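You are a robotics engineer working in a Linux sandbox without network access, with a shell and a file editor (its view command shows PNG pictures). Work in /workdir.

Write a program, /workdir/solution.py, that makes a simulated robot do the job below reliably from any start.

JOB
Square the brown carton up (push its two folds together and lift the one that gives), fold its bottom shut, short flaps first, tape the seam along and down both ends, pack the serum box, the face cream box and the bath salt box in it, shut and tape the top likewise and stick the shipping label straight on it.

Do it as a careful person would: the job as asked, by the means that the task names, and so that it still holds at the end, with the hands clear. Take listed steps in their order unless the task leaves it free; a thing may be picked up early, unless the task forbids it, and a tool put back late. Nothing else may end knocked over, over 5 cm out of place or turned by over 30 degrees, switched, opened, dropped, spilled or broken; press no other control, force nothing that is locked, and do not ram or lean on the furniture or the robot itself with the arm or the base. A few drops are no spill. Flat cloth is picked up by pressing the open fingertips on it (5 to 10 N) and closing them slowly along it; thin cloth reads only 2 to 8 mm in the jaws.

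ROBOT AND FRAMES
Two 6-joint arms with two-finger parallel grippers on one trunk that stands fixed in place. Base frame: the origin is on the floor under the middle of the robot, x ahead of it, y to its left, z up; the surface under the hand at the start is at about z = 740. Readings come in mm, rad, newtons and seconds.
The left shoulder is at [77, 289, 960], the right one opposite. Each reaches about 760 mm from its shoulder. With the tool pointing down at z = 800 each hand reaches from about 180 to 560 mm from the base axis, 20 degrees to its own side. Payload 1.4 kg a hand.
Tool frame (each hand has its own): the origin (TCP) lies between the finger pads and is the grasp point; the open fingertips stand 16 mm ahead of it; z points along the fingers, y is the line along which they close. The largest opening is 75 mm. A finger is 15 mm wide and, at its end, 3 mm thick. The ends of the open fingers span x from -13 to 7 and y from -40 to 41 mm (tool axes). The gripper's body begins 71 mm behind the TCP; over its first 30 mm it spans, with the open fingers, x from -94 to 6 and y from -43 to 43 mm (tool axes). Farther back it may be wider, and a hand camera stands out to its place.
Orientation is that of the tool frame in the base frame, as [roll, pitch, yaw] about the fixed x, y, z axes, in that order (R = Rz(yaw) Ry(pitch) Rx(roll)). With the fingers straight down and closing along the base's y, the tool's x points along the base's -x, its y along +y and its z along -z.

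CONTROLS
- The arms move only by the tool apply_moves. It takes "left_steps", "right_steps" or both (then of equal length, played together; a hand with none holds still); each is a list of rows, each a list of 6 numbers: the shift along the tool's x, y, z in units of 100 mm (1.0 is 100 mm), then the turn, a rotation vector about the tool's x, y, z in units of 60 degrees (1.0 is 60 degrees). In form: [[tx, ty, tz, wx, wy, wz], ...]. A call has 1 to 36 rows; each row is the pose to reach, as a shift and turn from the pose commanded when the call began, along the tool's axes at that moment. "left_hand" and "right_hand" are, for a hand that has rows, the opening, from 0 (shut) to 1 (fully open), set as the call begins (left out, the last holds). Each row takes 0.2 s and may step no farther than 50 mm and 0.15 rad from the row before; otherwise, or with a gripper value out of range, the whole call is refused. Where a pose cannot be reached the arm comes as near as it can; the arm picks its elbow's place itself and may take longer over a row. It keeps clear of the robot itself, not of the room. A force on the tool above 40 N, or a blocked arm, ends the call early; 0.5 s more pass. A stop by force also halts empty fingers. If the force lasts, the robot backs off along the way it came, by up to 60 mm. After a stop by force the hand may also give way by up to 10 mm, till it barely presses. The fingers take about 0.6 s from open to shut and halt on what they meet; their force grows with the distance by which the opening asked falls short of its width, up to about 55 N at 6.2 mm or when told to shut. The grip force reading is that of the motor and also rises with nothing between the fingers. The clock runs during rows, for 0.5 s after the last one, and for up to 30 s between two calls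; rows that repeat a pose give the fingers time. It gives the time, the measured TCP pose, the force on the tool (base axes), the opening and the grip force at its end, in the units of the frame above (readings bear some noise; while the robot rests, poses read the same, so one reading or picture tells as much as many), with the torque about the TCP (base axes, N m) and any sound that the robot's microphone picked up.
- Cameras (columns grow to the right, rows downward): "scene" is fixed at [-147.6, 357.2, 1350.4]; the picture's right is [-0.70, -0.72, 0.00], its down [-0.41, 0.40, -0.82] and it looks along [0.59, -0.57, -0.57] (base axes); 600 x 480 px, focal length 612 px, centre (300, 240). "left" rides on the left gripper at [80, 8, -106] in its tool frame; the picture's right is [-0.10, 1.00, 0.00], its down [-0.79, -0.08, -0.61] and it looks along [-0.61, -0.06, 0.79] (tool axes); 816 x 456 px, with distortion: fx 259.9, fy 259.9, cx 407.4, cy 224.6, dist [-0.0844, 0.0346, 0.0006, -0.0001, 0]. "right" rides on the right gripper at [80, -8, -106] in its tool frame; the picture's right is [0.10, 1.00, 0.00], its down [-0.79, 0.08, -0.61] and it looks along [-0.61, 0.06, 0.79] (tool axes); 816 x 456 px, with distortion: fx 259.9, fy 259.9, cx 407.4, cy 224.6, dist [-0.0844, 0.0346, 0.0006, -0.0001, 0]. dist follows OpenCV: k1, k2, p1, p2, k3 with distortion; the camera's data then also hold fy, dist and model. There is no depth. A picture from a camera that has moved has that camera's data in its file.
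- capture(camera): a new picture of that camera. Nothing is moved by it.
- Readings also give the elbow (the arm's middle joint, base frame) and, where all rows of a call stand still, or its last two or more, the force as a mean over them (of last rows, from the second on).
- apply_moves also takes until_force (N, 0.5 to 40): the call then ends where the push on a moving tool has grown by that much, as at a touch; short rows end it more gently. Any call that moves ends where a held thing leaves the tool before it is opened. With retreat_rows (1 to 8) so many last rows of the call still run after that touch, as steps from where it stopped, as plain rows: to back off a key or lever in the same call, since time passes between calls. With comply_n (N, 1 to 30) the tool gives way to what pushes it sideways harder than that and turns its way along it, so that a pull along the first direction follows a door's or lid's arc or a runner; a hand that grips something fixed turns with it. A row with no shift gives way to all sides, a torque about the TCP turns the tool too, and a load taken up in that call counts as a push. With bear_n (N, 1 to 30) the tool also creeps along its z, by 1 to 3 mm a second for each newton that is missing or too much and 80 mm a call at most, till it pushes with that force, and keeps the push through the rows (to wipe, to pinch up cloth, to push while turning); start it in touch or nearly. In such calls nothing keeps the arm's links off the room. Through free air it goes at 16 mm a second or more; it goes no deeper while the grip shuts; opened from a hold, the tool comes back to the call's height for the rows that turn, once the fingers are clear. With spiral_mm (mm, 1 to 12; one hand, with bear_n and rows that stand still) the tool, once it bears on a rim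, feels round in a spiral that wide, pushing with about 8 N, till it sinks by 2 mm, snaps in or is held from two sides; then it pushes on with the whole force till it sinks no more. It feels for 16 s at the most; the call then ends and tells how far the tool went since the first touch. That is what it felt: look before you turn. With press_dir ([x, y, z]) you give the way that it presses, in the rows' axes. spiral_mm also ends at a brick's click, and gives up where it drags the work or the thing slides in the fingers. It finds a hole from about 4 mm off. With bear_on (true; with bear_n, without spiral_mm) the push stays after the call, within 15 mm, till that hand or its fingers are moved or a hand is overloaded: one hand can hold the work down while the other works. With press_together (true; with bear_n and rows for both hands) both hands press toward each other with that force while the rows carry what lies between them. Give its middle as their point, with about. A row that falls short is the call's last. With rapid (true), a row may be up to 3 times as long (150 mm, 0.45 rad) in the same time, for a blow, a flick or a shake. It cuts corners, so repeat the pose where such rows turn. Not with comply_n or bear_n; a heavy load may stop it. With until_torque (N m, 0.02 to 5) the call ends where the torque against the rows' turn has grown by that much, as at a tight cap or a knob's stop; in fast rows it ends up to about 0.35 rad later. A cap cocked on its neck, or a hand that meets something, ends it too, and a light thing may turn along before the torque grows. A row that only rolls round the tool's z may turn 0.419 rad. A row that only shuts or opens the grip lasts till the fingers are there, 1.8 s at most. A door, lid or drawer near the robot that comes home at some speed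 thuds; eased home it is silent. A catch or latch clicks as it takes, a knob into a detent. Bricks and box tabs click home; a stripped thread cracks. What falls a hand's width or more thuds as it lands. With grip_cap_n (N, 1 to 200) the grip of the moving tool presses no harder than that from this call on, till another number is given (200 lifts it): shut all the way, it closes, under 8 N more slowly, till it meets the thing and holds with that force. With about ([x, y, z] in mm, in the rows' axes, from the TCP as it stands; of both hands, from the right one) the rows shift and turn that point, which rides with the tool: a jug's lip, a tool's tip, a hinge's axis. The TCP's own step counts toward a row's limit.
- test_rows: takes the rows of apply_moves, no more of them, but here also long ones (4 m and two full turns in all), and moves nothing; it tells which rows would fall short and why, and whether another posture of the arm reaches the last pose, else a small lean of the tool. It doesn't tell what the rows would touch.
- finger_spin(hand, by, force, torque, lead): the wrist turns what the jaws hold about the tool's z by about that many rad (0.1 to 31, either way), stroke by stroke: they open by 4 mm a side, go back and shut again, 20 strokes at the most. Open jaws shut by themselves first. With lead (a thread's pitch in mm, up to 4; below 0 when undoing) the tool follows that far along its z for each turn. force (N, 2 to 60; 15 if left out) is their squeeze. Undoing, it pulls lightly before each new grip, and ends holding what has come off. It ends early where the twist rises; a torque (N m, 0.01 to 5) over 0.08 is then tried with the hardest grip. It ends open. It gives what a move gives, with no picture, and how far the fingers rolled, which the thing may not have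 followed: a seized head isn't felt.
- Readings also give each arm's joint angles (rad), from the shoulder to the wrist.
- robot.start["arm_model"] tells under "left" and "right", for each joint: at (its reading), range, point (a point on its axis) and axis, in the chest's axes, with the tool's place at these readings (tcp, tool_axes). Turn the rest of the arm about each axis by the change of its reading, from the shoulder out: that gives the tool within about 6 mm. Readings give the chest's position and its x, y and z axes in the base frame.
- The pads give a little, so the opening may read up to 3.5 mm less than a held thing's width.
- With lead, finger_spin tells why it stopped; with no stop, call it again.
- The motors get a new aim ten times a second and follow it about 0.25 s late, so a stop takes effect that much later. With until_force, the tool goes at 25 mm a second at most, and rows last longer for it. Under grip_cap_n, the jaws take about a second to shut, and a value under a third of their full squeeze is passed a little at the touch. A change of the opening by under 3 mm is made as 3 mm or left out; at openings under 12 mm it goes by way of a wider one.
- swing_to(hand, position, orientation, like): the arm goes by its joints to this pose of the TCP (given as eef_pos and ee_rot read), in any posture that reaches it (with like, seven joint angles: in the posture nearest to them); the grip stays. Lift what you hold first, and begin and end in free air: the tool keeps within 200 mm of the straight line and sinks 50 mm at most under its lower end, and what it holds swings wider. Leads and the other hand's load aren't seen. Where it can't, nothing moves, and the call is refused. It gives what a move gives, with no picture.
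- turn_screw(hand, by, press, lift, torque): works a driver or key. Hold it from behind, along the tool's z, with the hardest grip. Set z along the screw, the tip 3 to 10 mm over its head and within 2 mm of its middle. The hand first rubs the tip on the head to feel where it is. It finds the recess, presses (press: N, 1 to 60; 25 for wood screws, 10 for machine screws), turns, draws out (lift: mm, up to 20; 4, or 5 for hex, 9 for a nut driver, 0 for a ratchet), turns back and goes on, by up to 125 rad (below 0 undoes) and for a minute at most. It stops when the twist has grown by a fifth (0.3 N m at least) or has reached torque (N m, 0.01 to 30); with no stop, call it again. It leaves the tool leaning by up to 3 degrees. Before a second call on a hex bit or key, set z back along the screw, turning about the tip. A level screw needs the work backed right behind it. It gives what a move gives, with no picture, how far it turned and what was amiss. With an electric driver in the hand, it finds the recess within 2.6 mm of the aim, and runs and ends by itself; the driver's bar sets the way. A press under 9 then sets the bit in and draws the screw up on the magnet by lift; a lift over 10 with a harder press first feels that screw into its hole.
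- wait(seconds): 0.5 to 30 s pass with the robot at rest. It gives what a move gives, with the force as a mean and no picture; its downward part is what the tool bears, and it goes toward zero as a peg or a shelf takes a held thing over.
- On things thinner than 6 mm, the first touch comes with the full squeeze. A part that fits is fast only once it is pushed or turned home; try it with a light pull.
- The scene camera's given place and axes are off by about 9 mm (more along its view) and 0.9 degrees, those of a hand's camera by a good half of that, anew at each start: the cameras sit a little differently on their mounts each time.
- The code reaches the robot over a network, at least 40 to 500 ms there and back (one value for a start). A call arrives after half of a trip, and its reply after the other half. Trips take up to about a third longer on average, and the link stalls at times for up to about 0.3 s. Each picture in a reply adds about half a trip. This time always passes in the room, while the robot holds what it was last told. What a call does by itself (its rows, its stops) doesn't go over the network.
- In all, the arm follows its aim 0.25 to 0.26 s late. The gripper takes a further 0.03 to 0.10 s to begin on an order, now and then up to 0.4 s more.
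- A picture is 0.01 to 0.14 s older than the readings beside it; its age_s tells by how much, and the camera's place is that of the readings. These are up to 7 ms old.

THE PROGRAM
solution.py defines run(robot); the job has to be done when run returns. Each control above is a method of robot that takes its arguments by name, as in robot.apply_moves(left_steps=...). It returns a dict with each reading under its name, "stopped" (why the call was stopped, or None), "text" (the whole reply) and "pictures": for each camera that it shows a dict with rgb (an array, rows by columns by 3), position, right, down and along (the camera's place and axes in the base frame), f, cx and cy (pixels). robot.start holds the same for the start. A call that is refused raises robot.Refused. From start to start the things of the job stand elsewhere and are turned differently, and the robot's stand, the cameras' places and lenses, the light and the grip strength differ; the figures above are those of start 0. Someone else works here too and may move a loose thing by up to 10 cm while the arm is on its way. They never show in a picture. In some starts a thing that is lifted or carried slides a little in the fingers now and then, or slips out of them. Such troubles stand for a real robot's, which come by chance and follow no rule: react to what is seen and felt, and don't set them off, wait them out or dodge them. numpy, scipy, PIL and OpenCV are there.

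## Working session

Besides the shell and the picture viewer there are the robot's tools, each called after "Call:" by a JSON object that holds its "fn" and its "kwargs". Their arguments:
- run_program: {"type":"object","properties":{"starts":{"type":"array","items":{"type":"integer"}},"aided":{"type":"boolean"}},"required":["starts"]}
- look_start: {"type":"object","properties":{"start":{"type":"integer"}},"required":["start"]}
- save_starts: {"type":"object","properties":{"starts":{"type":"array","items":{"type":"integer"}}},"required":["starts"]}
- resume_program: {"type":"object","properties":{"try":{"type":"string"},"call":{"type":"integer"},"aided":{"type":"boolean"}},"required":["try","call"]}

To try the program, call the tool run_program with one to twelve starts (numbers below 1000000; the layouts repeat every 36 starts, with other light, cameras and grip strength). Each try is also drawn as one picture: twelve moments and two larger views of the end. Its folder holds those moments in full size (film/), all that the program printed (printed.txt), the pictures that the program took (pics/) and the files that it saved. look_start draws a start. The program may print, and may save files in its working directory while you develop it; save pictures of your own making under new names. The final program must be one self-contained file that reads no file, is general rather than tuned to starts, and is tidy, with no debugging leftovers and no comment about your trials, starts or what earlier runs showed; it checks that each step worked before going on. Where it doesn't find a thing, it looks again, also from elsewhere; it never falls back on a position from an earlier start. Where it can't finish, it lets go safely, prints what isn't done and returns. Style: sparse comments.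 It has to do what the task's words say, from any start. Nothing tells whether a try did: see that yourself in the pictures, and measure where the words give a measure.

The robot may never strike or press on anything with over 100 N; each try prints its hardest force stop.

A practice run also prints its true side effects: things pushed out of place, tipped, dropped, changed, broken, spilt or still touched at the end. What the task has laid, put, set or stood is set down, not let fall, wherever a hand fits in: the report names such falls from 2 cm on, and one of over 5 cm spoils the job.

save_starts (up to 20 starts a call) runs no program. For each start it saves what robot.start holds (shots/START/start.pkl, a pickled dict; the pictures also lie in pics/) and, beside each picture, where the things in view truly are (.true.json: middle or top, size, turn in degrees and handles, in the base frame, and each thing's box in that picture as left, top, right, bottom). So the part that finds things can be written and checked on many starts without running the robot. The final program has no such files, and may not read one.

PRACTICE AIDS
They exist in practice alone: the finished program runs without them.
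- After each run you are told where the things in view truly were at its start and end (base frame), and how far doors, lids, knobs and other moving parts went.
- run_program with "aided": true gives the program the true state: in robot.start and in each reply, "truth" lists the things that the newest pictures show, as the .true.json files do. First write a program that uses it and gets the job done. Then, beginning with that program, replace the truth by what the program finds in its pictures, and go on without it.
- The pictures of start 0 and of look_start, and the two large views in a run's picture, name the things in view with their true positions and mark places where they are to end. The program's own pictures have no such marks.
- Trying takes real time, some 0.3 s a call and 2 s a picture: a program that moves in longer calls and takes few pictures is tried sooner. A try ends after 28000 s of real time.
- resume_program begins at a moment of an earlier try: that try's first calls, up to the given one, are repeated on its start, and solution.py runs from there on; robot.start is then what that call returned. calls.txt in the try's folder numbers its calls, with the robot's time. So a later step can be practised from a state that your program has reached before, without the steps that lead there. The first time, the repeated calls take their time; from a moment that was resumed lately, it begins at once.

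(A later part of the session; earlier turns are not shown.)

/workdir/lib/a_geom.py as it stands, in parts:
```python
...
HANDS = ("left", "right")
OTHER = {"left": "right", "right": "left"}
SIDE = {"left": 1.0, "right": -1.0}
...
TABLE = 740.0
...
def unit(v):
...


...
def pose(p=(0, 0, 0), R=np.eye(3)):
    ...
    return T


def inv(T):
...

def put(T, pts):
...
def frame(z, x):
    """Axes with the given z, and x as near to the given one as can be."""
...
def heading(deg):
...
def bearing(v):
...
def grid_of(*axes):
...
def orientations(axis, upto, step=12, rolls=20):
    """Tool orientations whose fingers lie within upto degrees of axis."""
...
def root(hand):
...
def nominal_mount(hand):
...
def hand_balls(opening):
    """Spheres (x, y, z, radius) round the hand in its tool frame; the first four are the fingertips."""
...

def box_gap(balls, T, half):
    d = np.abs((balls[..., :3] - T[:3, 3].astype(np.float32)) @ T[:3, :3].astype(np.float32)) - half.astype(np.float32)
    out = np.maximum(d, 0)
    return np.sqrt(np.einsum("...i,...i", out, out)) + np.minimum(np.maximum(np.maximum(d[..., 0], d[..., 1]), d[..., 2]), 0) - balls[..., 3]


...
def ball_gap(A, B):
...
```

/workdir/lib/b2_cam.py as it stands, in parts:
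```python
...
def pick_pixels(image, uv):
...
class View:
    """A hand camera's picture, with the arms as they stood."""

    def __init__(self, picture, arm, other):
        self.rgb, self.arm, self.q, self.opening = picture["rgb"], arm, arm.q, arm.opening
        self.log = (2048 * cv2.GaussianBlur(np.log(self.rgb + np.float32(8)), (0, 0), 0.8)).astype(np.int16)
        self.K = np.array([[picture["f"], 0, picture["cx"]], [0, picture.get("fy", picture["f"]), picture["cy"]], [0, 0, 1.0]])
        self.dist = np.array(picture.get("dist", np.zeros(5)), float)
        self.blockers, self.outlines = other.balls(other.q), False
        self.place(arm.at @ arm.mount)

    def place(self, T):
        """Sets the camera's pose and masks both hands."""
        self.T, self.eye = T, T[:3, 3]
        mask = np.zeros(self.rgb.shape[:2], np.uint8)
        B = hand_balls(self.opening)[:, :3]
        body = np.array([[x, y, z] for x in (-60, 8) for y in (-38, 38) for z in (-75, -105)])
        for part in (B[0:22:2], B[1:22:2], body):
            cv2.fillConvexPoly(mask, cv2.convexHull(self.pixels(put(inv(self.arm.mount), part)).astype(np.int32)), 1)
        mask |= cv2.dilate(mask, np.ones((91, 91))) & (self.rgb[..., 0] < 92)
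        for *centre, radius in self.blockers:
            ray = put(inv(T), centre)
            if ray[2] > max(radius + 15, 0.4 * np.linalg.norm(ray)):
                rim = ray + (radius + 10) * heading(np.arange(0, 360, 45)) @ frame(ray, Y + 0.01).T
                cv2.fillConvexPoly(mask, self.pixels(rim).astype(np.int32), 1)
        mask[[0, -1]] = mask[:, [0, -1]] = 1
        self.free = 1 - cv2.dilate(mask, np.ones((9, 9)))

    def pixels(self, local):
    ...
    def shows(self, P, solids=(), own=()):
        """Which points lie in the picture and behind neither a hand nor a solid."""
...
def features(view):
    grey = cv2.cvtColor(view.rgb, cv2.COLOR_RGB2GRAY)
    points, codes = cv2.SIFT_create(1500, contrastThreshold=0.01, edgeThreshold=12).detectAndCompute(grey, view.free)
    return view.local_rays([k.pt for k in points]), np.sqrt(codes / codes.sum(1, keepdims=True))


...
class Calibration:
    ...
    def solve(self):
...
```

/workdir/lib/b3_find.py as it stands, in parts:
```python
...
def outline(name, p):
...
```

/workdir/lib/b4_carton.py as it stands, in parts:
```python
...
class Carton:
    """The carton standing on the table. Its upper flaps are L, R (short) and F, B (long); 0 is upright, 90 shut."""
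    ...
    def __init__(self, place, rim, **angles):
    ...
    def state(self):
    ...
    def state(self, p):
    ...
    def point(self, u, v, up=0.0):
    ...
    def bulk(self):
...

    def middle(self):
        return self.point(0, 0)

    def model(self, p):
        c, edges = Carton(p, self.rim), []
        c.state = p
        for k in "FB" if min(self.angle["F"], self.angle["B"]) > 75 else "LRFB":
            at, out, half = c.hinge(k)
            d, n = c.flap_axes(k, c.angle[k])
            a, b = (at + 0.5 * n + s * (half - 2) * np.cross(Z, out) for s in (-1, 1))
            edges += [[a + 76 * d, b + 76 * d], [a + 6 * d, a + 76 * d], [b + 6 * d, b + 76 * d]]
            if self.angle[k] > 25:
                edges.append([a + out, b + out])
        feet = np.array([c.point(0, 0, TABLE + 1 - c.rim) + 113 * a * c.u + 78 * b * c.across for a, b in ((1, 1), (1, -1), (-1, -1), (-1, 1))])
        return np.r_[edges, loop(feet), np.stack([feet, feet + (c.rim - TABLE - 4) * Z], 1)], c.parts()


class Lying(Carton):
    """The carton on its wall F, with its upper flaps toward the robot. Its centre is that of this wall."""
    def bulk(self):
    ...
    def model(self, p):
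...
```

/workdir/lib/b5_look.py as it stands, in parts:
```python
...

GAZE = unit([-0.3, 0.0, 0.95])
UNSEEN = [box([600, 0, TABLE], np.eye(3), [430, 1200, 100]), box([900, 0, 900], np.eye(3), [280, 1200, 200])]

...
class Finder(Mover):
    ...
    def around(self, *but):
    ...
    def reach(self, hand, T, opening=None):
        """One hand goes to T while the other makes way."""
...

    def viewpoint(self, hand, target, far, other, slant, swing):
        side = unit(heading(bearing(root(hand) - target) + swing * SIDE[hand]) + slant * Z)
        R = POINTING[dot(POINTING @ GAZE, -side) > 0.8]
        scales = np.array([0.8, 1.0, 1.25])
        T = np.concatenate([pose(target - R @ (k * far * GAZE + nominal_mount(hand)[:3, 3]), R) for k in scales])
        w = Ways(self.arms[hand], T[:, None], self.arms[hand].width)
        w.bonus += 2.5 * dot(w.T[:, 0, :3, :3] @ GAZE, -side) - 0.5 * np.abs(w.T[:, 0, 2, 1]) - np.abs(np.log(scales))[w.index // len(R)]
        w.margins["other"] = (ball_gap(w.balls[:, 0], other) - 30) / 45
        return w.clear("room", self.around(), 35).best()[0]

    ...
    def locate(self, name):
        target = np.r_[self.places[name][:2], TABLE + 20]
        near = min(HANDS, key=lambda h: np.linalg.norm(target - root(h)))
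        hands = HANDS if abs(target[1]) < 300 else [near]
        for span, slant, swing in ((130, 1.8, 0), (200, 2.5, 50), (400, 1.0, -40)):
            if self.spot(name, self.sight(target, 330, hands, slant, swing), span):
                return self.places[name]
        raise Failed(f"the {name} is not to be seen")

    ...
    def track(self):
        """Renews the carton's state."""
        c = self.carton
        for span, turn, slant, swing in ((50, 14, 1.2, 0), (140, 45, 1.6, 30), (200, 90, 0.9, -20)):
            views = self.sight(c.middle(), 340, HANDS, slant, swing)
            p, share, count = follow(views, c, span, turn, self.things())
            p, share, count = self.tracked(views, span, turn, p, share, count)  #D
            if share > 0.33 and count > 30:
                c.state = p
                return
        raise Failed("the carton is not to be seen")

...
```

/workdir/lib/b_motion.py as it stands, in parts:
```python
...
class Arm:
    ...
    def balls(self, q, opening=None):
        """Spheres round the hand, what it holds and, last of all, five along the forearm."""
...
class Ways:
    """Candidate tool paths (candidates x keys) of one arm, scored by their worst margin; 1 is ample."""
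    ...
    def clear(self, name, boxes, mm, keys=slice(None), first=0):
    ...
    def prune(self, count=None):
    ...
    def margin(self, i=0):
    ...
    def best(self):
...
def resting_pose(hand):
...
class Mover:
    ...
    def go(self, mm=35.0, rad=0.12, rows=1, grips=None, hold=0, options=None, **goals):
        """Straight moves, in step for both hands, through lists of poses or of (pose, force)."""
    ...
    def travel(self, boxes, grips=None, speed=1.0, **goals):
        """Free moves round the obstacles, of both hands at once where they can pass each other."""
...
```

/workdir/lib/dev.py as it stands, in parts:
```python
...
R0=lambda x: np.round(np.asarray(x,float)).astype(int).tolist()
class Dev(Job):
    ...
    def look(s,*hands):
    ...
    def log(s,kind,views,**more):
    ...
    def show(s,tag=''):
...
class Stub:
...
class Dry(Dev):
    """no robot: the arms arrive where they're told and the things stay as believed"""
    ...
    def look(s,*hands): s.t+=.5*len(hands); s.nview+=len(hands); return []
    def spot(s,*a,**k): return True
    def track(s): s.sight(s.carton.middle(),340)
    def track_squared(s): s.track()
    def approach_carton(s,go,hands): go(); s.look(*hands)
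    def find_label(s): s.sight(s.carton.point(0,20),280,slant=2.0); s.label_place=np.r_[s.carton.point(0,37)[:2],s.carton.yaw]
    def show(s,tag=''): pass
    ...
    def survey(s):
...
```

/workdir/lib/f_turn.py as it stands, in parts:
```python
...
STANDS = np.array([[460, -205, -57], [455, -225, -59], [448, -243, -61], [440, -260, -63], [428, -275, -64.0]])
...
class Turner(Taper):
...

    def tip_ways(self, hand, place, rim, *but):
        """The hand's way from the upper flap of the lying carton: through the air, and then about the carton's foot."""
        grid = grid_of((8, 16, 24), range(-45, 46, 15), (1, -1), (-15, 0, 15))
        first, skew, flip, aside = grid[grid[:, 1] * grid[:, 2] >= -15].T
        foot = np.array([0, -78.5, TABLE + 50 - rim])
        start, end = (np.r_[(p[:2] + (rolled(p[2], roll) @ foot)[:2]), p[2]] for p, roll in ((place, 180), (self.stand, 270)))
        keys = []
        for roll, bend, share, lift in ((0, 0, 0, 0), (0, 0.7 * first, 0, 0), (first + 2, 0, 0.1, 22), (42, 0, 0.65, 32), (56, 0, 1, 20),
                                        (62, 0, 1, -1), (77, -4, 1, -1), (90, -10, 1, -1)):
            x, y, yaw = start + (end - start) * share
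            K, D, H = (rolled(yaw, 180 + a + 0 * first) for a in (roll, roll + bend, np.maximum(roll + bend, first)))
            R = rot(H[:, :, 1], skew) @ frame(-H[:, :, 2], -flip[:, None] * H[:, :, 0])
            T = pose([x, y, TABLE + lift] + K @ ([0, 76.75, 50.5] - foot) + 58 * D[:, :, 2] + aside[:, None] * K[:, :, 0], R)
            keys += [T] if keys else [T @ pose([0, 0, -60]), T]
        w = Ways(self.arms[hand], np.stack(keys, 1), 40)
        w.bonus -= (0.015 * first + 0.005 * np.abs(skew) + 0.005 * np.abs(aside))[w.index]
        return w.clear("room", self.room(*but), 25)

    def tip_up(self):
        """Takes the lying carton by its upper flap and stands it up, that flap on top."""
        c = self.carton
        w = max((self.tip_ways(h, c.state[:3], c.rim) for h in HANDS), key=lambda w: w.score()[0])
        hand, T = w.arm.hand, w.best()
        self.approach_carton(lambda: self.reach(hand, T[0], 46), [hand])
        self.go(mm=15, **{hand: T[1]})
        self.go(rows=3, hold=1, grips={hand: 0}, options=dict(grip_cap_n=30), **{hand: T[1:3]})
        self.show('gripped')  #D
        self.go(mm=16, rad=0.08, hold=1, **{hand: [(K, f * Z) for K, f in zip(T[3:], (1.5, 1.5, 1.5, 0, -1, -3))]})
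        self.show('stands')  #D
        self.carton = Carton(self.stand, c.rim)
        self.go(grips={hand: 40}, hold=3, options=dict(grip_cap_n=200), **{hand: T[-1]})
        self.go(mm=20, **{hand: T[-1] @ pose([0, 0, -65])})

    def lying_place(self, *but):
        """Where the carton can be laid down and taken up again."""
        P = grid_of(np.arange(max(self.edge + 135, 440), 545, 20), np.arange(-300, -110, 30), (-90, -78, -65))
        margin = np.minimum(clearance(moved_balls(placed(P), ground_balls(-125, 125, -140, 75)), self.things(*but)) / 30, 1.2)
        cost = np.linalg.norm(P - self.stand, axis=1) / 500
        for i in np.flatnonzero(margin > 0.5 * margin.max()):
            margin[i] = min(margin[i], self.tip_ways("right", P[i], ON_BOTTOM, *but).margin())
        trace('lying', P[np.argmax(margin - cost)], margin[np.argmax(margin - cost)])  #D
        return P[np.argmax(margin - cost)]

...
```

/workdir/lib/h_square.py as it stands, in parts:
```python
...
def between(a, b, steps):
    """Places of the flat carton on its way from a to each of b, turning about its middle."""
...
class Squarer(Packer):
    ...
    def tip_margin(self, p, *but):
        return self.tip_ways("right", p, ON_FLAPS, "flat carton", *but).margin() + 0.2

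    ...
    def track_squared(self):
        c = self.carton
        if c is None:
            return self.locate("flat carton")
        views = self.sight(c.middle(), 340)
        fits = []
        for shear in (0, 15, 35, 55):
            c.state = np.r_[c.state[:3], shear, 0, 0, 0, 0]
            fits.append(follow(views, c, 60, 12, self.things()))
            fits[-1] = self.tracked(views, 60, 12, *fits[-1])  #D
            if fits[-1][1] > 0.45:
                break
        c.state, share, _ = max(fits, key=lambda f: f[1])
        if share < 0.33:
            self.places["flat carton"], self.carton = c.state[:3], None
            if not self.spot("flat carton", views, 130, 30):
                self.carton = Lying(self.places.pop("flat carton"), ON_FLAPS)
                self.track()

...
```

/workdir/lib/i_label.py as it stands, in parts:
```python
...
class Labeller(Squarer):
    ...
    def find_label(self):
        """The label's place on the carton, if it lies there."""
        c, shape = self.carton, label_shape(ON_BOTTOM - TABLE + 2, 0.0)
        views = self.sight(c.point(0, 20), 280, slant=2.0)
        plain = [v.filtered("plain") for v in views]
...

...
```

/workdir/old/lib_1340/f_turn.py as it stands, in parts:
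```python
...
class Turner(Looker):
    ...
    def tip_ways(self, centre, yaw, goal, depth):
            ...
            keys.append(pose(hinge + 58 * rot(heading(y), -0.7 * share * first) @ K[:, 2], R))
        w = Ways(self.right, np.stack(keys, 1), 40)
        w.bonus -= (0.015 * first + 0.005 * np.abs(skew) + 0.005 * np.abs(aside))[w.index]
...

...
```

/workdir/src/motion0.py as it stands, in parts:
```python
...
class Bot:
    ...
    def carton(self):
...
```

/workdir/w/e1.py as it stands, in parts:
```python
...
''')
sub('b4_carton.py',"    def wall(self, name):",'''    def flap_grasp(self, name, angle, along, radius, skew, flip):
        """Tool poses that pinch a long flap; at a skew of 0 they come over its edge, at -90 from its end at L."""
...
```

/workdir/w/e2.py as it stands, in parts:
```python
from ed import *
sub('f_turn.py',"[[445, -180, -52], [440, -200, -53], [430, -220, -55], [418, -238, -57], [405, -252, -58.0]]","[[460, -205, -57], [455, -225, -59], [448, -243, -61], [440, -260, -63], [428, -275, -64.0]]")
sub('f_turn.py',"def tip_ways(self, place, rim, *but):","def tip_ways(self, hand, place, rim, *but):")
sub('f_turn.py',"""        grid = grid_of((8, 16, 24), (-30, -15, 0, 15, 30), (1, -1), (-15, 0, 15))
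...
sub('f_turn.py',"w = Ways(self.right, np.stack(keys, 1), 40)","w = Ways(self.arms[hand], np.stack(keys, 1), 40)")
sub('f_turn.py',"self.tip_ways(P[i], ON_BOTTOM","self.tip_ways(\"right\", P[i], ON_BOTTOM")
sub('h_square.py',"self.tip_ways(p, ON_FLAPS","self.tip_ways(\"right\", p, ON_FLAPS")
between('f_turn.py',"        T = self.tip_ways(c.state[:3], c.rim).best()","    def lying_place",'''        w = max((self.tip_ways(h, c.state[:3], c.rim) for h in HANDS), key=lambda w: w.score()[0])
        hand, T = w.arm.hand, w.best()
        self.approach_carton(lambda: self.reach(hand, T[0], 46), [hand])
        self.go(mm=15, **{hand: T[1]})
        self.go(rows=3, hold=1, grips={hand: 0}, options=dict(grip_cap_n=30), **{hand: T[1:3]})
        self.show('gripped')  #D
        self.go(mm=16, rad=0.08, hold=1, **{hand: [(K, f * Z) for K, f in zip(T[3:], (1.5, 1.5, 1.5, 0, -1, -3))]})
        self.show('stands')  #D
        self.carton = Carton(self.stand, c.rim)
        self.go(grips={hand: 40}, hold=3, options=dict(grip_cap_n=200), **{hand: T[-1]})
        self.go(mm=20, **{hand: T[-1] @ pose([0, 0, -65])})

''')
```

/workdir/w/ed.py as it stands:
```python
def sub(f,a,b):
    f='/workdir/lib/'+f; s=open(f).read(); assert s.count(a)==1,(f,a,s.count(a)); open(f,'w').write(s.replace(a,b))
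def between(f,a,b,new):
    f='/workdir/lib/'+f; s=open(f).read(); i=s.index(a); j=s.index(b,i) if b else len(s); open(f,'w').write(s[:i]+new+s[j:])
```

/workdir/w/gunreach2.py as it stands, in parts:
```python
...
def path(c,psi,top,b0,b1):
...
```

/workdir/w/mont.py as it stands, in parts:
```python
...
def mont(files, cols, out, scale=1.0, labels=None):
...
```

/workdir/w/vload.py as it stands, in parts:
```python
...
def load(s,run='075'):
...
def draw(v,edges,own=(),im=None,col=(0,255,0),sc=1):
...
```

```bash
cd /workdir/w; cat > e3.py <<'E'
from ed import *
sub('f_turn.py',"def tip_ways(self, hand, place, rim, *but):","def tip_ways(self, place, rim, *but):")
sub('f_turn.py',"grid_of((8, 16, 24), range(-45, 46, 15)","grid_of((8, 16, 24, 34), range(-45, 46, 15)")
sub('f_turn.py',"w = Ways(self.arms[hand], np.stack(keys, 1), 40)","w = Ways(self.right, np.stack(keys, 1), 40)")
sub('f_turn.py',"self.tip_ways(\"right\", P[i], ON_BOTTOM","self.tip_ways(P[i], ON_BOTTOM")
sub('h_square.py',"self.tip_ways(\"right\", p, ON_FLAPS","self.tip_ways(p, ON_FLAPS")
sub('f_turn.py',"(42, 0, 0.65, 32)","(38 + first / 4, 0, 0.65, 32)")
sub('f_turn.py',"keys += [T] if keys else [T @ pose([0, 0, -60]), T]","keys += [T] if keys else [T @ pose([0, 0, -55]), T]")
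between('f_turn.py',"        w = max((self.tip_ways(h","    def lying_place",'''        T = self.tip_ways(c.state[:3], c.rim).best()
        self.approach_carton(lambda: self.reach("right", T[0], 46), ["right"])
        self.go(mm=15, right=T[1])
        self.go(rows=3, hold=1, grips=dict(right=0), options=dict(grip_cap_n=30), right=T[1:3])
        self.show('gripped')  #D
        self.go(mm=16, rad=0.08, hold=1, right=[(K, f * Z) for K, f in zip(T[3:], (1.5, 1.5, 1.5, 0, -1, -3))])
        self.show('stands')  #D
        self.carton = Carton(self.stand, c.rim)
        self.go(grips=dict(right=40), hold=3, options=dict(grip_cap_n=200), right=T[-1])
        self.go(mm=20, right=T[-1] @ pose([0, 0, -65]))

''')
E
python e3.py; cat > t_tip2.py <<'E'
import sys; sys.path.insert(0,'/workdir/lib')
from dev import *
j=Dry(Stub()); j.places={}; j.clutter=[]; j.stand=STANDS[4]
for yaw in (-92,-82,-70):
    print('yaw',yaw,'x=380..')
    for y in range(-380,-139,40):
        W=[j.tip_ways(np.array([x,y,yaw]),ON_FLAPS) for x in range(380,471,15)]
        print(y,*[f'{w.margin():4.1f}'+min(w.margins,key=lambda k:w.margins[k][0])[:2] for w in W],sep=' | ')
E
python t_tip2.py
```

```text
yaw -92 x=380..
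-380 | -0.6tr | -0.1tr |  0.3tr |  0.9tr |  1.4re |  1.4re |  1.2re
-340 | -0.9tr | -0.3tr |  0.3tr |  0.9tr |  1.5tr |  1.5re |  1.3re
-300 |  0.2tr |  0.4tr |  0.7tr |  1.2tr |  1.5re |  1.6re |  1.3re
-260 |  0.6re |  0.9re |  1.1re |  1.3re |  1.4re |  1.6re |  1.3re
-220 |  0.7tr |  1.2tr |  1.5tr |  1.3tr |  1.3tr |  1.3re |  1.3re
-180 |  1.0re |  1.2re |  1.5re |  1.6re |  1.3re |  1.3re |  1.3re
-140 |  1.1tr |  1.2re |  1.2re |  1.2re |  1.2re |  1.3re |  1.3re
yaw -82 x=380..
-380 | -0.2tr |  0.0tr |  0.1tr |  0.7tr |  1.1re |  1.0re |  1.0re
-340 | -1.1tr | -0.5tr |  0.1tr |  0.6tr |  0.9tr |  1.0re |  1.3re
-300 | -1.2tr | -0.5tr | -0.1tr |  0.5tr |  1.1tr |  1.5re |  1.5re
-260 | -0.0tr | -0.0tr |  0.2tr |  0.7tr |  1.2tr |  1.5re |  1.4re
-220 |  0.6tr |  0.9tr |  1.1tr |  1.4tr |  1.5re |  1.6re |  1.4re
-180 |  0.7tr |  1.0tr |  1.2tr |  1.5tr |  1.5tr |  1.6re |  1.3re
-140 |  0.7tr |  1.1tr |  1.4tr |  1.6re |  1.6re |  1.6re |  1.3re
yaw -70 x=380..
-380 |  0.6tr |  1.0re |  1.0re |  1.0re |  1.4re |  1.5re |  1.0re
-340 |  0.3re |  0.3re |  0.3re |  0.7tr |  1.0re |  1.0re |  1.0re
-300 | -0.6tr | -0.6tr |  0.1tr |  0.7tr |  1.0re |  1.0re |  1.0re
-260 | -1.1tr | -0.5tr |  0.1tr |  0.7tr |  1.0re |  1.0re |  1.0re
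-220 | -0.7tr | -0.5tr |  0.1tr |  0.7tr |  1.2re |  1.5re |  1.6re
-180 |  0.2tr |  0.3tr |  0.8tr |  1.0tr |  1.2re |  1.3re |  1.4re
-140 |  0.3tr |  0.7tr |  0.8tr |  1.2tr |  1.6tr |  1.6re |  1.6re
```

```bash
cd /workdir/w; cat > lload.py <<'E'
import sys; sys.path.insert(0,'/workdir/lib'); sys.path.insert(0,'/workdir/w')
from dev import *
import glob,re
from vload import draw,crop
from mont import mont
np.set_printoptions(precision=1,suppress=True,linewidth=200)
def lload(f):
    D=pickle.load(open(f,'rb')); V=[]
    for d in D['views']:
        v=View.__new__(View); v.__dict__.update(d); v.rgb=cv2.imdecode(d['png'],1)
        v.log=(2048*cv2.GaussianBlur(np.log(v.rgb+np.float32(8)),(0,0),0.8)).astype(np.int16); v.place(v.T); V.append(v)
    D['views']=V; D['tag']=re.sub(r'.*runs/(\d+)_start(\d+)/log(\d+).*',r'\1_\2@\3',f); return D
def logs(kind,pat='*'):
    return sorted(glob.glob(f'/workdir/runs/{pat}/log*_{kind}.pkl'),key=lambda f:[int(x) for x in re.findall(r'\d+',f)])
E
cat > t_list.py <<'E'
from lload import *
for f in logs('track'):
    D=pickle.load(open(f,'rb')); c=D['carton']; t=D['true']
    print(re.sub(r'.*runs/(\d+)_start(\d+)/log(\d+).*',r'\1_\2@\3',f),type(c).__name__[0],D['span'],'prior',None if t is None else R0(c.state-t),'err',None if t is None else R0(D['p']-t),round(D['marks'][0],2),D['marks'][1])
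E
python t_list.py | sed 's/, /,/g' > /tmp/l.txt; wc -l /tmp/l.txt; cat /tmp/l.txt | cut -c1-110
```

```text
68 /tmp/l.txt
076_0@78 L 60 prior [-21,-74,1,-52,0,0,0,0] err [3,-61,-6,-51,4,1,-3,-22] 0.41 140
076_0@83 L 60 prior [0,0,0,-52,0,0,0,0] err [-4,1,-1,-52,8,-4,5,-5] 0.47 142
076_0@88 L 60 prior [0,0,0,-52,0,0,0,0] err [0,0,-1,-53,2,-2,-7,-11] 0.45 140
076_0@93 L 60 prior [0,0,0,-52,0,0,0,0] err [-2,2,-1,-53,-2,-2,4,-3] 0.44 153
076_1@78 L 60 prior [14,-85,5,-53,0,0,0,0] err [-49,-106,0,-60,3,-4,-6,3] 0.5 120
076_1@92 L 60 prior [-3,15,-1,-11,-1,0,0,0] err [-1,-1,0,1,1,-1,0,-4] 0.78 150
076_1@106 L 60 prior [-4,-2,1,2,-1,0,0,0] err [1,0,0,0,-1,-3,-4,-1] 0.74 167
076_1@116 C 50 prior [4,-30,1,-15,-1,0,0,1] err [-4,2,0,-10,-3,-6,-1,-1] 0.6 88
076_1@126 C 50 prior [-6,9,0,7,0,0,0,0] err [1,6,-1,7,0,0,-4,2] 0.57 99
076_1@134 C 50 prior [5,3,4,5,0,0,-2,1] err [-1,-2,1,-4,1,-4,0,-1] 0.67 97
076_1@146 C 50 prior [13,-9,3,-2,-92,-94,0,-1] err [0,13,0,-2,-90,-88,-2,4] 0.59 108
076_1@166 C 50 prior [-31,-23,-11,-1,0,0,7,2] err [2,-5,0,-1,0,1,2,-1] 0.76 115
076_3@83 L 60 prior [7,-107,6,-53,0,0,0,0] err [5,-106,6,-51,-3,2,-20,-21] 0.41 148
076_3@88 L 60 prior [0,0,0,-53,0,0,0,0] err [-4,3,-1,-52,2,-3,2,-13] 0.42 146
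076_3@93 L 60 prior [0,0,0,-53,0,0,0,0] err [-4,-2,-1,-53,1,-2,2,-26] 0.43 144
076_3@98 L 60 prior [0,0,0,-53,0,0,0,0] err [22,-4,-2,-52,3,-2,-1,-5] 0.44 158
076_4@110 L 60 prior [11,-87,2,-51,0,0,-1,0] err [18,-120,3,-49,11,-4,-4,-22] 0.4 175
076_4@115 L 60 prior [0,0,0,-51,0,0,-1,0] err [-2,-1,0,-53,1,0,4,-6] 0.48 140
076_17@76 L 60 prior [31,-95,2,-53,0,0,0,0] err [25,-83,3,-51,-8,-4,-1,-2] 0.46 128
076_17@90 L 60 prior [-11,19,3,-11,0,0,0,0] err [4,-27,1,-11,1,-2,-1,0] 0.56 138
076_17@104 L 60 prior [-1,-8,0,2,0,0,0,0] err [0,-1,0,0,-1,-2,-5,0] 0.83 142
076_17@114 C 50 prior [-117,-95,3,-6,1,0,-1,-1] err [-151,-142,-2,-5,-27,-11,-1,-6] 0.37 109
076_17@119 C 50 prior [0,0,0,0,0,0,0,0] err [2,0,0,1,-1,1,-1,-2] 0.85 51
076_17@124 C 50 prior [2,0,0,1,-1,1,-1,-2] err [2,0,1,2,-1,-6,-1,-1] 0.82 51
076_17@129 C 50 prior [2,0,1,2,-1,-6,-1,-1] err [2,-1,1,1,-1,-1,-1,-2] 0.79 53
076_17@134 C 50 prior [2,-1,1,1,-1,-1,-1,-2] err [4,-2,2,1,-2,-1,-10,-2] 0.74 57
076_23@74 L 60 prior None err None 0.45 145
076_23@84 C 50 prior None err None 0.38 118
076_23@94 C 50 prior None err None 0.42 125
076_23@104 C 50 prior None err None 0.4 128
076_23@110 C 50 prior None err None 0.41 121
076_23@118 C 50 prior None err None 0.39 116
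076_23@128 C 50 prior None err None 0.36 141
076_23@140 C 50 prior None err None 0.39 152
076_23@163 C 50 prior None err None 0.44 149
076_23@186 C 50 prior None err None 0.48 160
076_23@209 C 50 prior None err None 0.45 138
076_23@225 C 50 prior None err None 0.44 134
076_30@68 L 60 prior [24,-64,5,-22,0,0,0,0] err [-1,-61,-1,-23,0,-2,14,1] 0.56 110
076_30@82 L 60 prior [7,16,5,2,0,1,-1,0] err [1,-2,0,0,1,0,-3,0] 0.71 148
076_30@92 C 50 prior [9,-34,1,-17,0,1,-1,-2] err [-6,3,0,-12,4,-7,4,-2] 0.62 70
076_30@102 C 50 prior [-1,11,0,9,0,0,1,0] err [-3,5,-2,7,-1,-16,-4,1] 0.59 81
076_30@110 C 50 prior [0,2,-1,1,0,0,0,-1] err [0,-3,0,-1,-1,-2,-2,-3] 0.63 89
076_30@120 C 50 prior [1,-4,0,4,-9,-10,-2,-3] err [0,-4,0,-1,0,-1,1,-1] 0.73 104
076_30@134 C 50 prior [38,41,-17,-1,7,9,11,49] err [0,-2,-1,0,-2,0,31,69] 0.64 129
076_30@142 C 50 prior [12,20,-6,0,0,0,-36,-18] err [0,-3,0,2,-1,-1,-40,-34] 0.5 149
076_30@150 C 50 prior [3,13,3,2,0,0,-5,-5] err [5,4,5,5,-1,4,-11,-13] 0.52 129
076_30@161 C 50 prior [2,-3,1,-2,-16,-17,0,3] err [0,-2,0,0,-2,-4,0,3] 0.65 124
076_30@174 C 50 prior [48,51,-5,1,6,8,18,58] err [12,22,10,7,-1,12,-9,55] 0.42 120
076_30@182 C 50 prior [7,-5,9,-1,0,0,-4,-4] err [-1,-2,0,-1,-1,-1,-1,3] 0.74 111
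076_30@187 C 50 prior [-1,-2,0,-1,-1,-1,-1,3] err [3,0,0,1,-2,-3,-3,-2] 0.62 109
076_30@200 C 50 prior [35,47,1,2,-2,-3,23,44] err [-2,-6,3,1,0,1,5,44] 0.61 110
076_32@66 L 60 prior None err None 0.47 106
076_32@80 L 60 prior None err None 0.37 195
076_32@94 L 60 prior None err None 0.4 158
076_32@100 L 50 prior None err None 0.44 141
077_4@99 L 60 prior None err None 0.47 173
077_4@112 L 60 prior None err None 0.46 154
079_4@95 L 60 prior [-8,-4,1,2,0,0,-1,0] err [-1,-1,0,1,0,1,4,-3] 0.63 144
079_4@100 L 50 prior [-1,-1,0,1,0,1,4,-3] err [2,-2,0,0,-1,3,2,-2] 0.64 135
079_4@110 C 50 prior [-57,9,2,-3,0,2,-1,0] err [-57,11,3,-3,-30,7,-8,-30] 0.39 101
079_4@120 C 50 prior [1,7,0,-1,0,0,0,0] err [1,0,0,1,0,3,-1,-3] 0.74 64
079_4@129 C 50 prior [3,5,1,3,0,3,-2,0] err [4,-1,2,2,-3,0,-1,-3] 0.7 98
079_4@139 C 50 prior [2,1,1,1,-4,-5,-1,-3] err [4,-3,2,3,-1,-3,-2,-5] 0.64 116
079_4@150 C 50 prior [38,-65,-20,4,8,5,-2,-50] err [2,-12,-2,3,5,2,2,-33] 0.44 112
079_4@155 C 50 prior [0,0,0,0,0,0,0,0] err [2,2,0,0,-2,-1,-2,2] 0.7 82
079_4@160 C 50 prior [2,2,0,0,-2,-1,-2,2] err [3,2,0,0,-2,0,-3,3] 0.75 78
079_4@165 C 50 prior [3,2,0,0,-2,0,-3,3] err [3,3,0,0,-3,-2,-2,2] 0.69 79
```

```bash
cd /workdir/w; cat > t_show.py <<'E'
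from lload import *
ims=[];lab=[]
for tag in sys.argv[1:]:
    r,s,n=re.findall(r'\d+',tag); D=lload(glob.glob(f'/workdir/runs/{r}_start{s}/log{n}_*.pkl')[0]); c=D['carton']
    for v in D['views']:
        im=v.rgb[...,::-1].copy(); im[v.free==0]//=2
        if 'raw' not in os.environ:
          for p,col in ((D['true'],(0,255,0)),(D['p'],(0,0,255))):
            if p is not None: im=draw(v,*(c.model(p) if D['kind']!='spot' else SHAPES[D['name']].model(p)),im=im,col=col)
        ims.append(im[:400,100:716]); lab.append(tag)
mont(ims,2,'a.png',1.0,lab)
E
raw=1 python t_show.py 076_1@146 076_30@134 079_4@110
```

```text
(no output)
```

View /workdir/w/a.png

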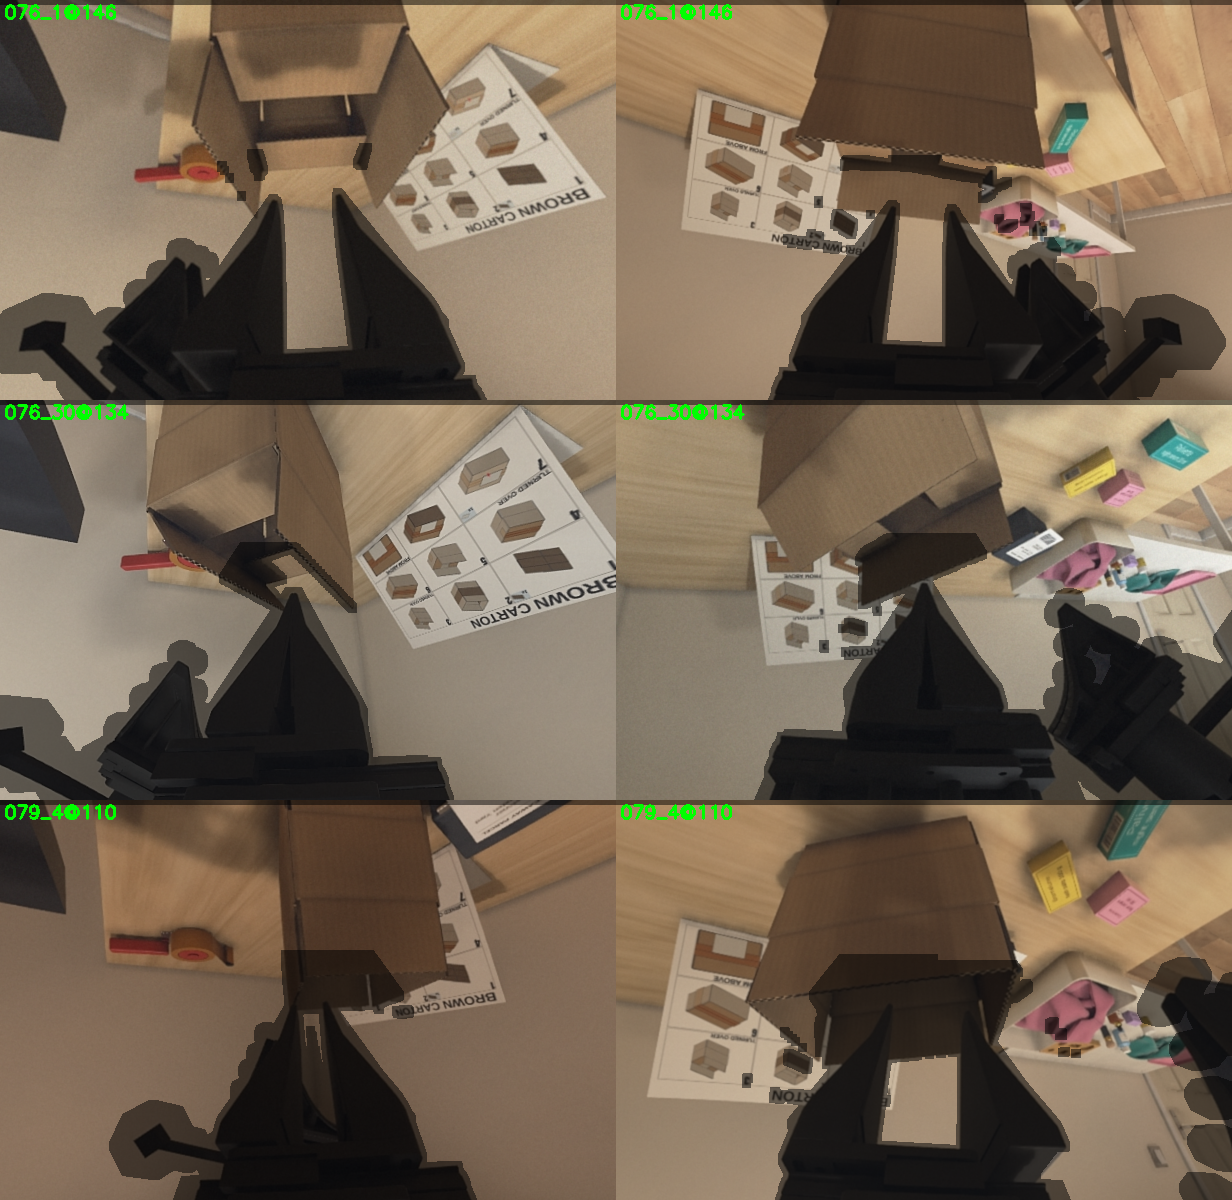

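```bash
cd /workdir/w; cat > t_vp.py <<'E'
from lload import *
D=lload(logs('track')[0]); v=D['views'][0]; v.blockers=[]; rng=np.random.default_rng(0)
for o in (0,75):
  v.opening=o; v.rgb=v.rgb*0+200; v.place(v.T); free=cv2.erode(v.free,np.ones((15,15)))
  for rim,top in ((917,75),(843,75),(843,0)):
    c=Carton([455,-225,-59],rim); pts=np.array([c.point(a*135,b*100,top) for a in(-1,0,1) for b in(-1,0,1)]+[c.point(a*113,b*78,740-rim) for a in(-1,1) for b in(-1,1)])
    for h in HANDS:
        q=rng.uniform(np.r_[-1,Q_LO[1:]+.15],np.r_[1.5,Q_HI[1:]-.15],(400000,6)); T=fk(h,q)@nominal_mount(h); eye=T[:,:3,3]; d=eye-c.point(0,0); r=np.linalg.norm(d,axis=1)
        k=(r<520)&(r>200)&(d[:,2]>150); q,T,d,r=q[k],T[k],d[k],r[k]
        L=np.einsum('npj,njk->npk',pts[None]-T[:,None,:3,3],T[:,:3,:3]); uv=v.pixels(L); ok=(L[...,2]>20)&(uv[...,0]>0)&(uv[...,0]<815)&(uv[...,1]>0)&(uv[...,1]<455)
        u=np.clip(uv,0,[815,455]).astype(int); ok&=free[u[...,1],u[...,0]]>0; k=ok.all(1)
        el=np.degrees(np.arcsin(d[:,2]/r)); i=np.flatnonzero(k); i=i[np.argsort(-el[i])[:2]]
        print(o,rim,top,h,k.sum(),*[f'el {el[j]:.0f} r {r[j]:.0f} q {R0(np.degrees(q[j]))} uv {R0(uv[j,4])}' for j in i],sep=' | ')
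E
python t_vp.py | sed 's/, /,/g'
```

```text
0 | 917 | 75 | left | 133 | el 62 r 477 q [29,39,20,61,52,105] uv [543,144] | el 59 r 458 q [54,36,18,68,89,102] uv [512,165]
0 | 917 | 75 | right | 126 | el 73 r 494 q [44,5,57,61,147,-87] uv [615,235] | el 70 r 481 q [13,9,42,77,85,108] uv [258,228]
0 | 843 | 75 | left | 304 | el 64 r 406 q [49,50,14,73,76,-109] uv [335,154] | el 62 r 439 q [29,36,47,56,50,94] uv [470,132]
0 | 843 | 75 | right | 302 | el 84 r 432 q [36,24,56,62,132,-86] uv [610,211] | el 75 r 487 q [49,13,66,59,143,-85] uv [614,193]
0 | 843 | 0 | left | 700 | el 70 r 403 q [56,49,21,58,92,-104] uv [268,188] | el 70 r 481 q [74,40,33,51,120,-109] uv [256,189]
0 | 843 | 0 | right | 851 | el 88 r 476 q [29,23,42,72,114,-99] uv [596,218] | el 80 r 427 q [36,12,75,54,143,-74] uv [605,232]
75 | 917 | 75 | left | 52 | el 60 r 507 q [83,22,47,52,120,-108] uv [256,107] | el 53 r 513 q [54,16,40,65,91,-83] uv [313,122]
75 | 917 | 75 | right | 18 | el 47 r 428 q [27,-31,98,74,101,103] uv [417,166] | el 43 r 346 q [-41,22,101,50,12,90] uv [286,139]
75 | 843 | 75 | left | 56 | el 63 r 518 q [75,29,37,61,119,-86] uv [289,115] | el 53 r 467 q [57,-3,98,24,88,-97] uv [326,108]
75 | 843 | 75 | right | 35 | el 63 r 495 q [69,-27,110,63,140,-105] uv [494,157] | el 56 r 479 q [-31,-42,115,77,51,87] uv [416,145]
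75 | 843 | 0 | left | 237 | el 62 r 460 q [53,23,53,58,84,-102] uv [318,124] | el 60 r 485 q [74,19,61,69,118,-99] uv [410,127]
75 | 843 | 0 | right | 184 | el 71 r 509 q [-7,-7,71,67,60,82] uv [217,163] | el 68 r 511 q [-24,-16,86,61,45,85] uv [227,170]
```

```bash
cd /workdir/w; cat > e4.py <<'E'
from ed import *
sub('b2_cam.py',"""        mask |= cv2.dilate(mask, np.ones((91, 91))) & (self.rgb[..., 0] < 92)
""","")
sub('b2_cam.py',"""    points, codes = cv2.SIFT_create(1500, contrastThreshold=0.01, edgeThreshold=12).detectAndCompute(grey, view.free)
""","""    hands = cv2.dilate(1 - view.free[8:-8, 8:-8], np.ones((83, 83))) & (view.rgb[8:-8, 8:-8, 0] < 92)
    free = view.free & (1 - cv2.dilate(np.pad(hands, 8), np.ones((9, 9))))
    points, codes = cv2.SIFT_create(1500, contrastThreshold=0.01, edgeThreshold=12).detectAndCompute(grey, free)
""")
E
python e4.py; cat > t_mask.py <<'E'
from lload import *
ims=[]
for tag in ('076_1@146','076_30@134','079_4@139'):
    r,s,n=re.findall(r'\d+',tag); D=lload(glob.glob(f'/workdir/runs/{r}_start{s}/log{n}_*.pkl')[0])
    for v in D['views']:
        im=(255*(v.rgb[...,::-1]/255.)**.6).astype(np.uint8).copy(); cv2.drawContours(im,cv2.findContours(v.free,cv2.RETR_LIST,cv2.CHAIN_APPROX_NONE)[0],-1,(0,255,0)); ims.append(im[150:])
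mont(ims,2,'a.png',.8)
E
python t_mask.py
```

```text
(no output)
```

View /workdir/w/a.png

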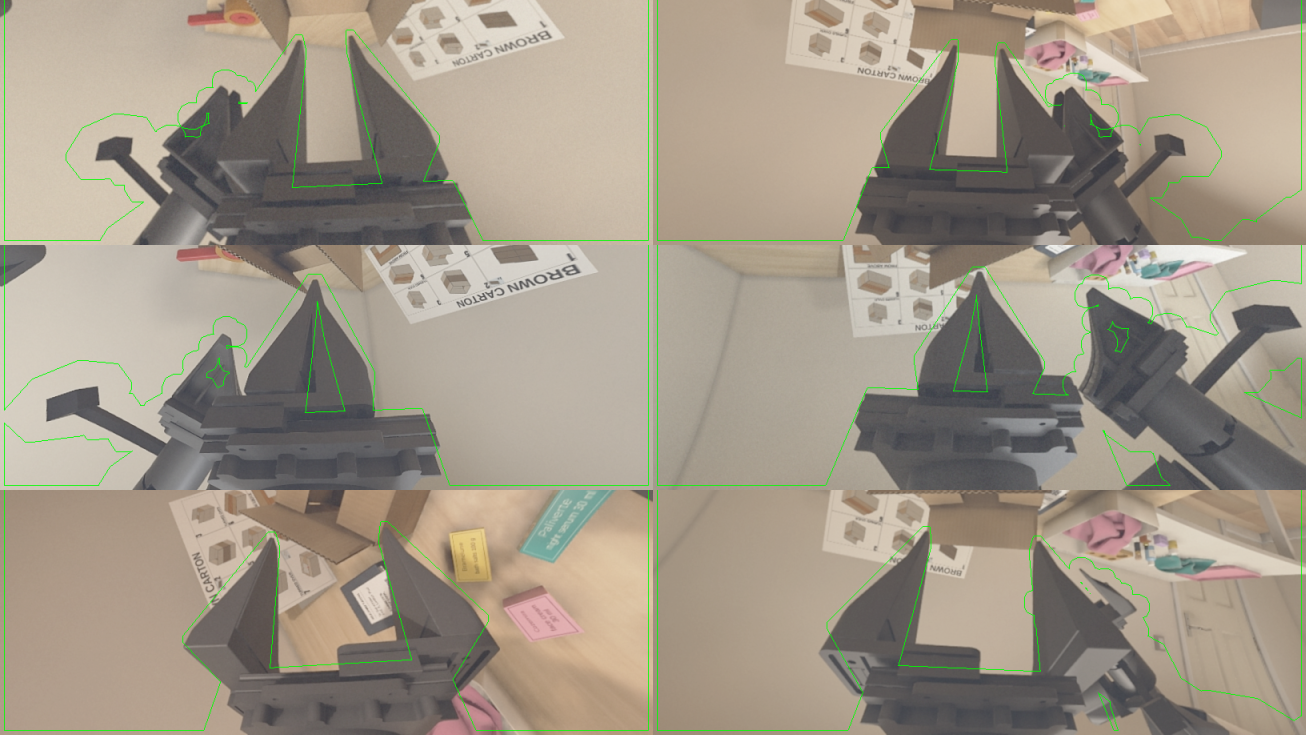

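```bash
cd /workdir/w; cat > e5.py <<'E'
from ed import *
between('b2_cam.py',"        B = hand_balls(self.opening)[:, :3]","        for *centre, radius",'''        outer = hand_balls(self.opening)[:22, :3]
        B = np.r_[outer, np.clip(outer, [-99, -self.opening / 2, -99], [99, self.opening / 2, 99])]
        for part in (B[0::2], B[1::2], grid_of((-92, 8), (-42, 42), (-64, -105))):
            cv2.fillConvexPoly(mask, cv2.convexHull(self.pixels(put(inv(self.arm.mount), part)).astype(np.int32)), 1)
''')
between('b5_look.py',"    def viewpoint(self","    def spot(",'''    def viewpoint(self, hand, points, other, rise, swing):
        """A pose from which the hand's camera sees the points past its shut fingers, from rise degrees up."""
        arm, middle = self.arms[hand], points.mean(0)
        lens = View(self.robot.start["pictures"][hand], arm, None, 0.0)
        far = 1.7 * np.linalg.norm(points - middle, axis=1).max() + 60
        cameras = np.concatenate([pose(middle - k * far * SIGHTLINES[:, :, 2], SIGHTLINES @ gaze.T) for k in (0.8, 1.0, 1.25) for gaze in GAZES])
        w = Ways(arm, (cameras @ inv(arm.mount))[:, None])
        T = cameras[w.index]
        seen = pick_pixels(cv2.erode(lens.free, np.ones((15, 15))), lens.pixels((points - T[:, None, :3, 3]) @ T[:, :3, :3])).mean(1)
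        wanted = heading(bearing(root(hand) - middle) + swing * SIDE[hand]) * np.cos(np.radians(rise)) + np.sin(np.radians(rise)) * Z
        side = T[:, :3, 3] - middle
        w.bonus += 4 * seen + 5 * unit(side) @ wanted - np.linalg.norm(side, axis=1) / far
        w.margins["reach"] = w.margins["reach"] + 0.4
        w.margins["other"] = (ball_gap(w.prune(1500).balls[:, 0], other) - 30) / 45
        return w.clear("room", self.around(), 35).best()[0]

    def sight(self, points, hands=HANDS, rise=62.0, swing=0.0):
        """Pictures of the points, taken from above."""
        goals = {h: resting_pose(h) for h in HANDS}
        for h in hands:
            other = self.arms[OTHER[h]]
            goals[h] = self.viewpoint(h, points, other.balls(other.solve(goals[other.hand])[0], 0.0), rise, swing)
        self.travel(self.around(), dict.fromkeys(hands, 0), **goals)
        return self.look(*hands)

''')
sub('b5_look.py',"GAZE = unit([-0.3, 0.0, 0.95])\n","""SIGHTLINES = orientations(-Z, 60, 10)
GAZES = frame([[0, -0.45, 1]] + [[s * x, y, 1] for x, y in ((0.4, -0.35), (0.75, -0.2), (0.9, 0.05)) for s in (-1, 1)], X)
""")
sub('b2_cam.py',"""    def __init__(self, picture, arm, other):
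        self.rgb, self.arm, self.q, self.opening = picture["rgb"], arm, arm.q, arm.opening""","""    def __init__(self, picture, arm, other, opening=None):
        self.rgb, self.arm, self.q, self.opening = picture["rgb"], arm, arm.q, arm.opening if opening is None else opening""")
sub('b2_cam.py',"other.balls(other.q), False","other.balls(other.q) if other else [], False")
sub('b5_look.py',"""        target = np.r_[self.places[name][:2], TABLE + 20]
        near = min(HANDS, key=lambda h: np.linalg.norm(target - root(h)))
        hands = HANDS if abs(target[1]) < 300 else [near]
        for span, slant, swing in ((130, 1.8, 0), (200, 2.5, 50), (400, 1.0, -40)):
            if self.spot(name, self.sight(target, 330, hands, slant, swing), span):""","""        y = self.places[name][1]
        hands = HANDS if abs(y) < 350 else ["left" if y > 0 else "right"]
        for span, rise, swing in ((130, 68, 0), (200, 75, 60), (400, 55, -40)):
            if self.spot(name, self.sight(corners(*outline(name, self.places[name]), span / 3), hands, rise, swing), span):""")
sub('b5_look.py',"""        for span, turn, slant, swing in ((50, 14, 1.2, 0), (140, 45, 1.6, 30), (200, 90, 0.9, -20)):
            views = self.sight(c.middle(), 340, HANDS, slant, swing)""","""        for span, turn, rise, swing in ((110, 25, 62, 0), (140, 45, 70, 50), (200, 90, 52, -30)):
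            views = self.sight(corners(*c.bulk()[0], span / 5), HANDS, rise, swing)""")
sub('h_square.py',"views = self.sight(c.middle(), 340)","views = self.sight(corners(*c.bulk()[0], 25))")
sub('i_label.py',"self.sight(c.point(0, 20), 280, slant=2.0)","self.sight(corners(*c.bulk()[0], 0), rise=70)")
sub('a_geom.py',"def box_gap(",'''def corners(T, half, more):
    """Points round a box that is widened by more."""
    return put(T, np.r_[grid_of((-1, 0, 1), (-1, 0, 1), (1,)), grid_of((-1, 1), (-1, 1), (-1,))] * (half + [more, more, 0]))


def box_gap(''')
between('b4_carton.py',"    def middle(self):\n        return self.point(0, 0)","    def model(self, p):\n        c, edges","")
between('b4_carton.py',"    def middle(self):","    def model(self, p):\n        laid","")
sub('dev.py',"s.sight(s.carton.middle(),340)","s.sight(corners(*s.carton.bulk()[0],22))")
sub('dev.py',"s.sight(s.carton.point(0,20),280,slant=2.0)","s.sight(corners(*s.carton.bulk()[0],0),rise=70)")
E
python e5.py; cat > t_vp.py <<'E'
from lload import *
j=Dry(Stub()); j.layout=4; j.survey(); del j.places['flat carton']
for c in (Carton([455,-225,-59],917),Carton([455,-225,-59],843),Carton([455,-225,-59],843,L=90,R=90,F=90,B=90),Lying([470,-200,-75],917),Lying([440,-340,-80],917)):
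  j.carton=c
  for rise,swing in ((62,0),(70,50),(52,-30)):
    t0=time.time(); pts=corners(*c.bulk()[0],22); t=j.t; o=sys.stdout; sys.stdout=open('/dev/null','w'); j.sight(pts,HANDS,rise,swing); sys.stdout=o; row=''
    for h,a in j.arms.items():
        v=View(j.robot.start['pictures'][h],a,j.arms[OTHER[h]],0.); d=v.eye-pts.mean(0)
        row+=f' | el {np.degrees(np.arcsin(unit(d)[2])):.0f} az {bearing(d):.0f} r {np.linalg.norm(d):.0f} seen {v.shows(pts).mean():.2f} q {R0(np.degrees(a.q))}'
    print(type(c).__name__[0],c.rim,rise,f'{time.time()-t0:.1f}s sim {j.t-t:.1f}',row)
E
python t_vp.py | sed 's/, /,/g'
```

```text
C 917 62 0.2s sim 8.8  | el 60 az 126 r 378 seen 1.00 q [36,28,56,45,64,100] | el 60 az -170 r 473 seen 1.00 q [65,-33,97,73,132,-91]
C 917 70 0.2s sim 7.9  | el 60 az 147 r 378 seen 1.00 q [45,28,50,51,80,99] | el 50 az 171 r 473 seen 1.00 q [-11,-43,100,66,66,85]
C 917 52 0.2s sim 5.7  | el 60 az 126 r 378 seen 1.00 q [36,28,56,45,64,100] | el 50 az -142 r 378 seen 0.92 q [5,-9,80,71,96,-40]
C 843 62 0.2s sim 3.1  | el 60 az 126 r 415 seen 1.00 q [35,22,70,38,63,99] | el 60 az -149 r 519 seen 1.00 q [28,-25,85,61,123,-70]
C 843 70 0.2s sim 6.9  | el 60 az 147 r 415 seen 1.00 q [46,21,66,42,80,99] | el 70 az 179 r 519 seen 1.00 q [-16,-9,70,68,52,86]
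C 843 52 0.2s sim 4.1  | el 50 az 93 r 415 seen 1.00 q [19,38,63,34,33,98] | el 50 az -142 r 332 seen 0.92 q [-44,-4,134,76,33,82]
C 843 62 0.2s sim 3.1  | el 60 az 126 r 371 seen 1.00 q [36,26,85,18,64,100] | el 60 az -170 r 297 seen 0.92 q [-21,-10,137,49,56,95]
C 843 70 0.2s sim 3.5  | el 60 az 169 r 371 seen 1.00 q [53,33,60,41,93,97] | el 80 az 179 r 464 seen 0.85 q [-9,18,55,76,49,67]
C 843 52 0.2s sim 3.9  | el 50 az 93 r 371 seen 1.00 q [22,52,51,62,41,81] | el 50 az -126 r 297 seen 1.00 q [-39,30,115,74,41,62]
L 917 62 0.2s sim 3.9  | el 60 az 126 r 561 seen 1.00 q [26,20,43,70,57,93] | el 60 az -170 r 449 seen 1.00 q [-24,-27,110,55,51,83]
L 917 70 0.2s sim 2.1  | el 60 az 126 r 561 seen 1.00 q [26,20,43,70,57,93] | el 60 az -170 r 449 seen 1.00 q [-24,-27,110,55,51,83]
L 917 52 0.2s sim 3.5  | el 50 az 109 r 359 seen 0.92 q [23,31,82,59,40,99] | el 50 az -142 r 449 seen 1.00 q [-55,-16,125,54,25,82]
L 917 62 0.2s sim 3.9  | el 50 az 124 r 561 seen 1.00 q [42,13,66,42,60,90] | el 60 az 169 r 449 seen 0.92 q [-50,-31,109,65,47,73]
L 917 70 0.2s sim 2.3  | el 50 az 140 r 561 seen 1.00 q [58,14,59,48,82,92] | el 70 az 149 r 449 seen 0.92 q [-24,-16,88,70,72,90]
L 917 52 0.2s sim 11.0  | el 40 az 93 r 449 seen 1.00 q [26,46,62,73,26,92] | el 50 az -173 r 449 seen 1.00 q [65,-65,134,67,146,-74]
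```

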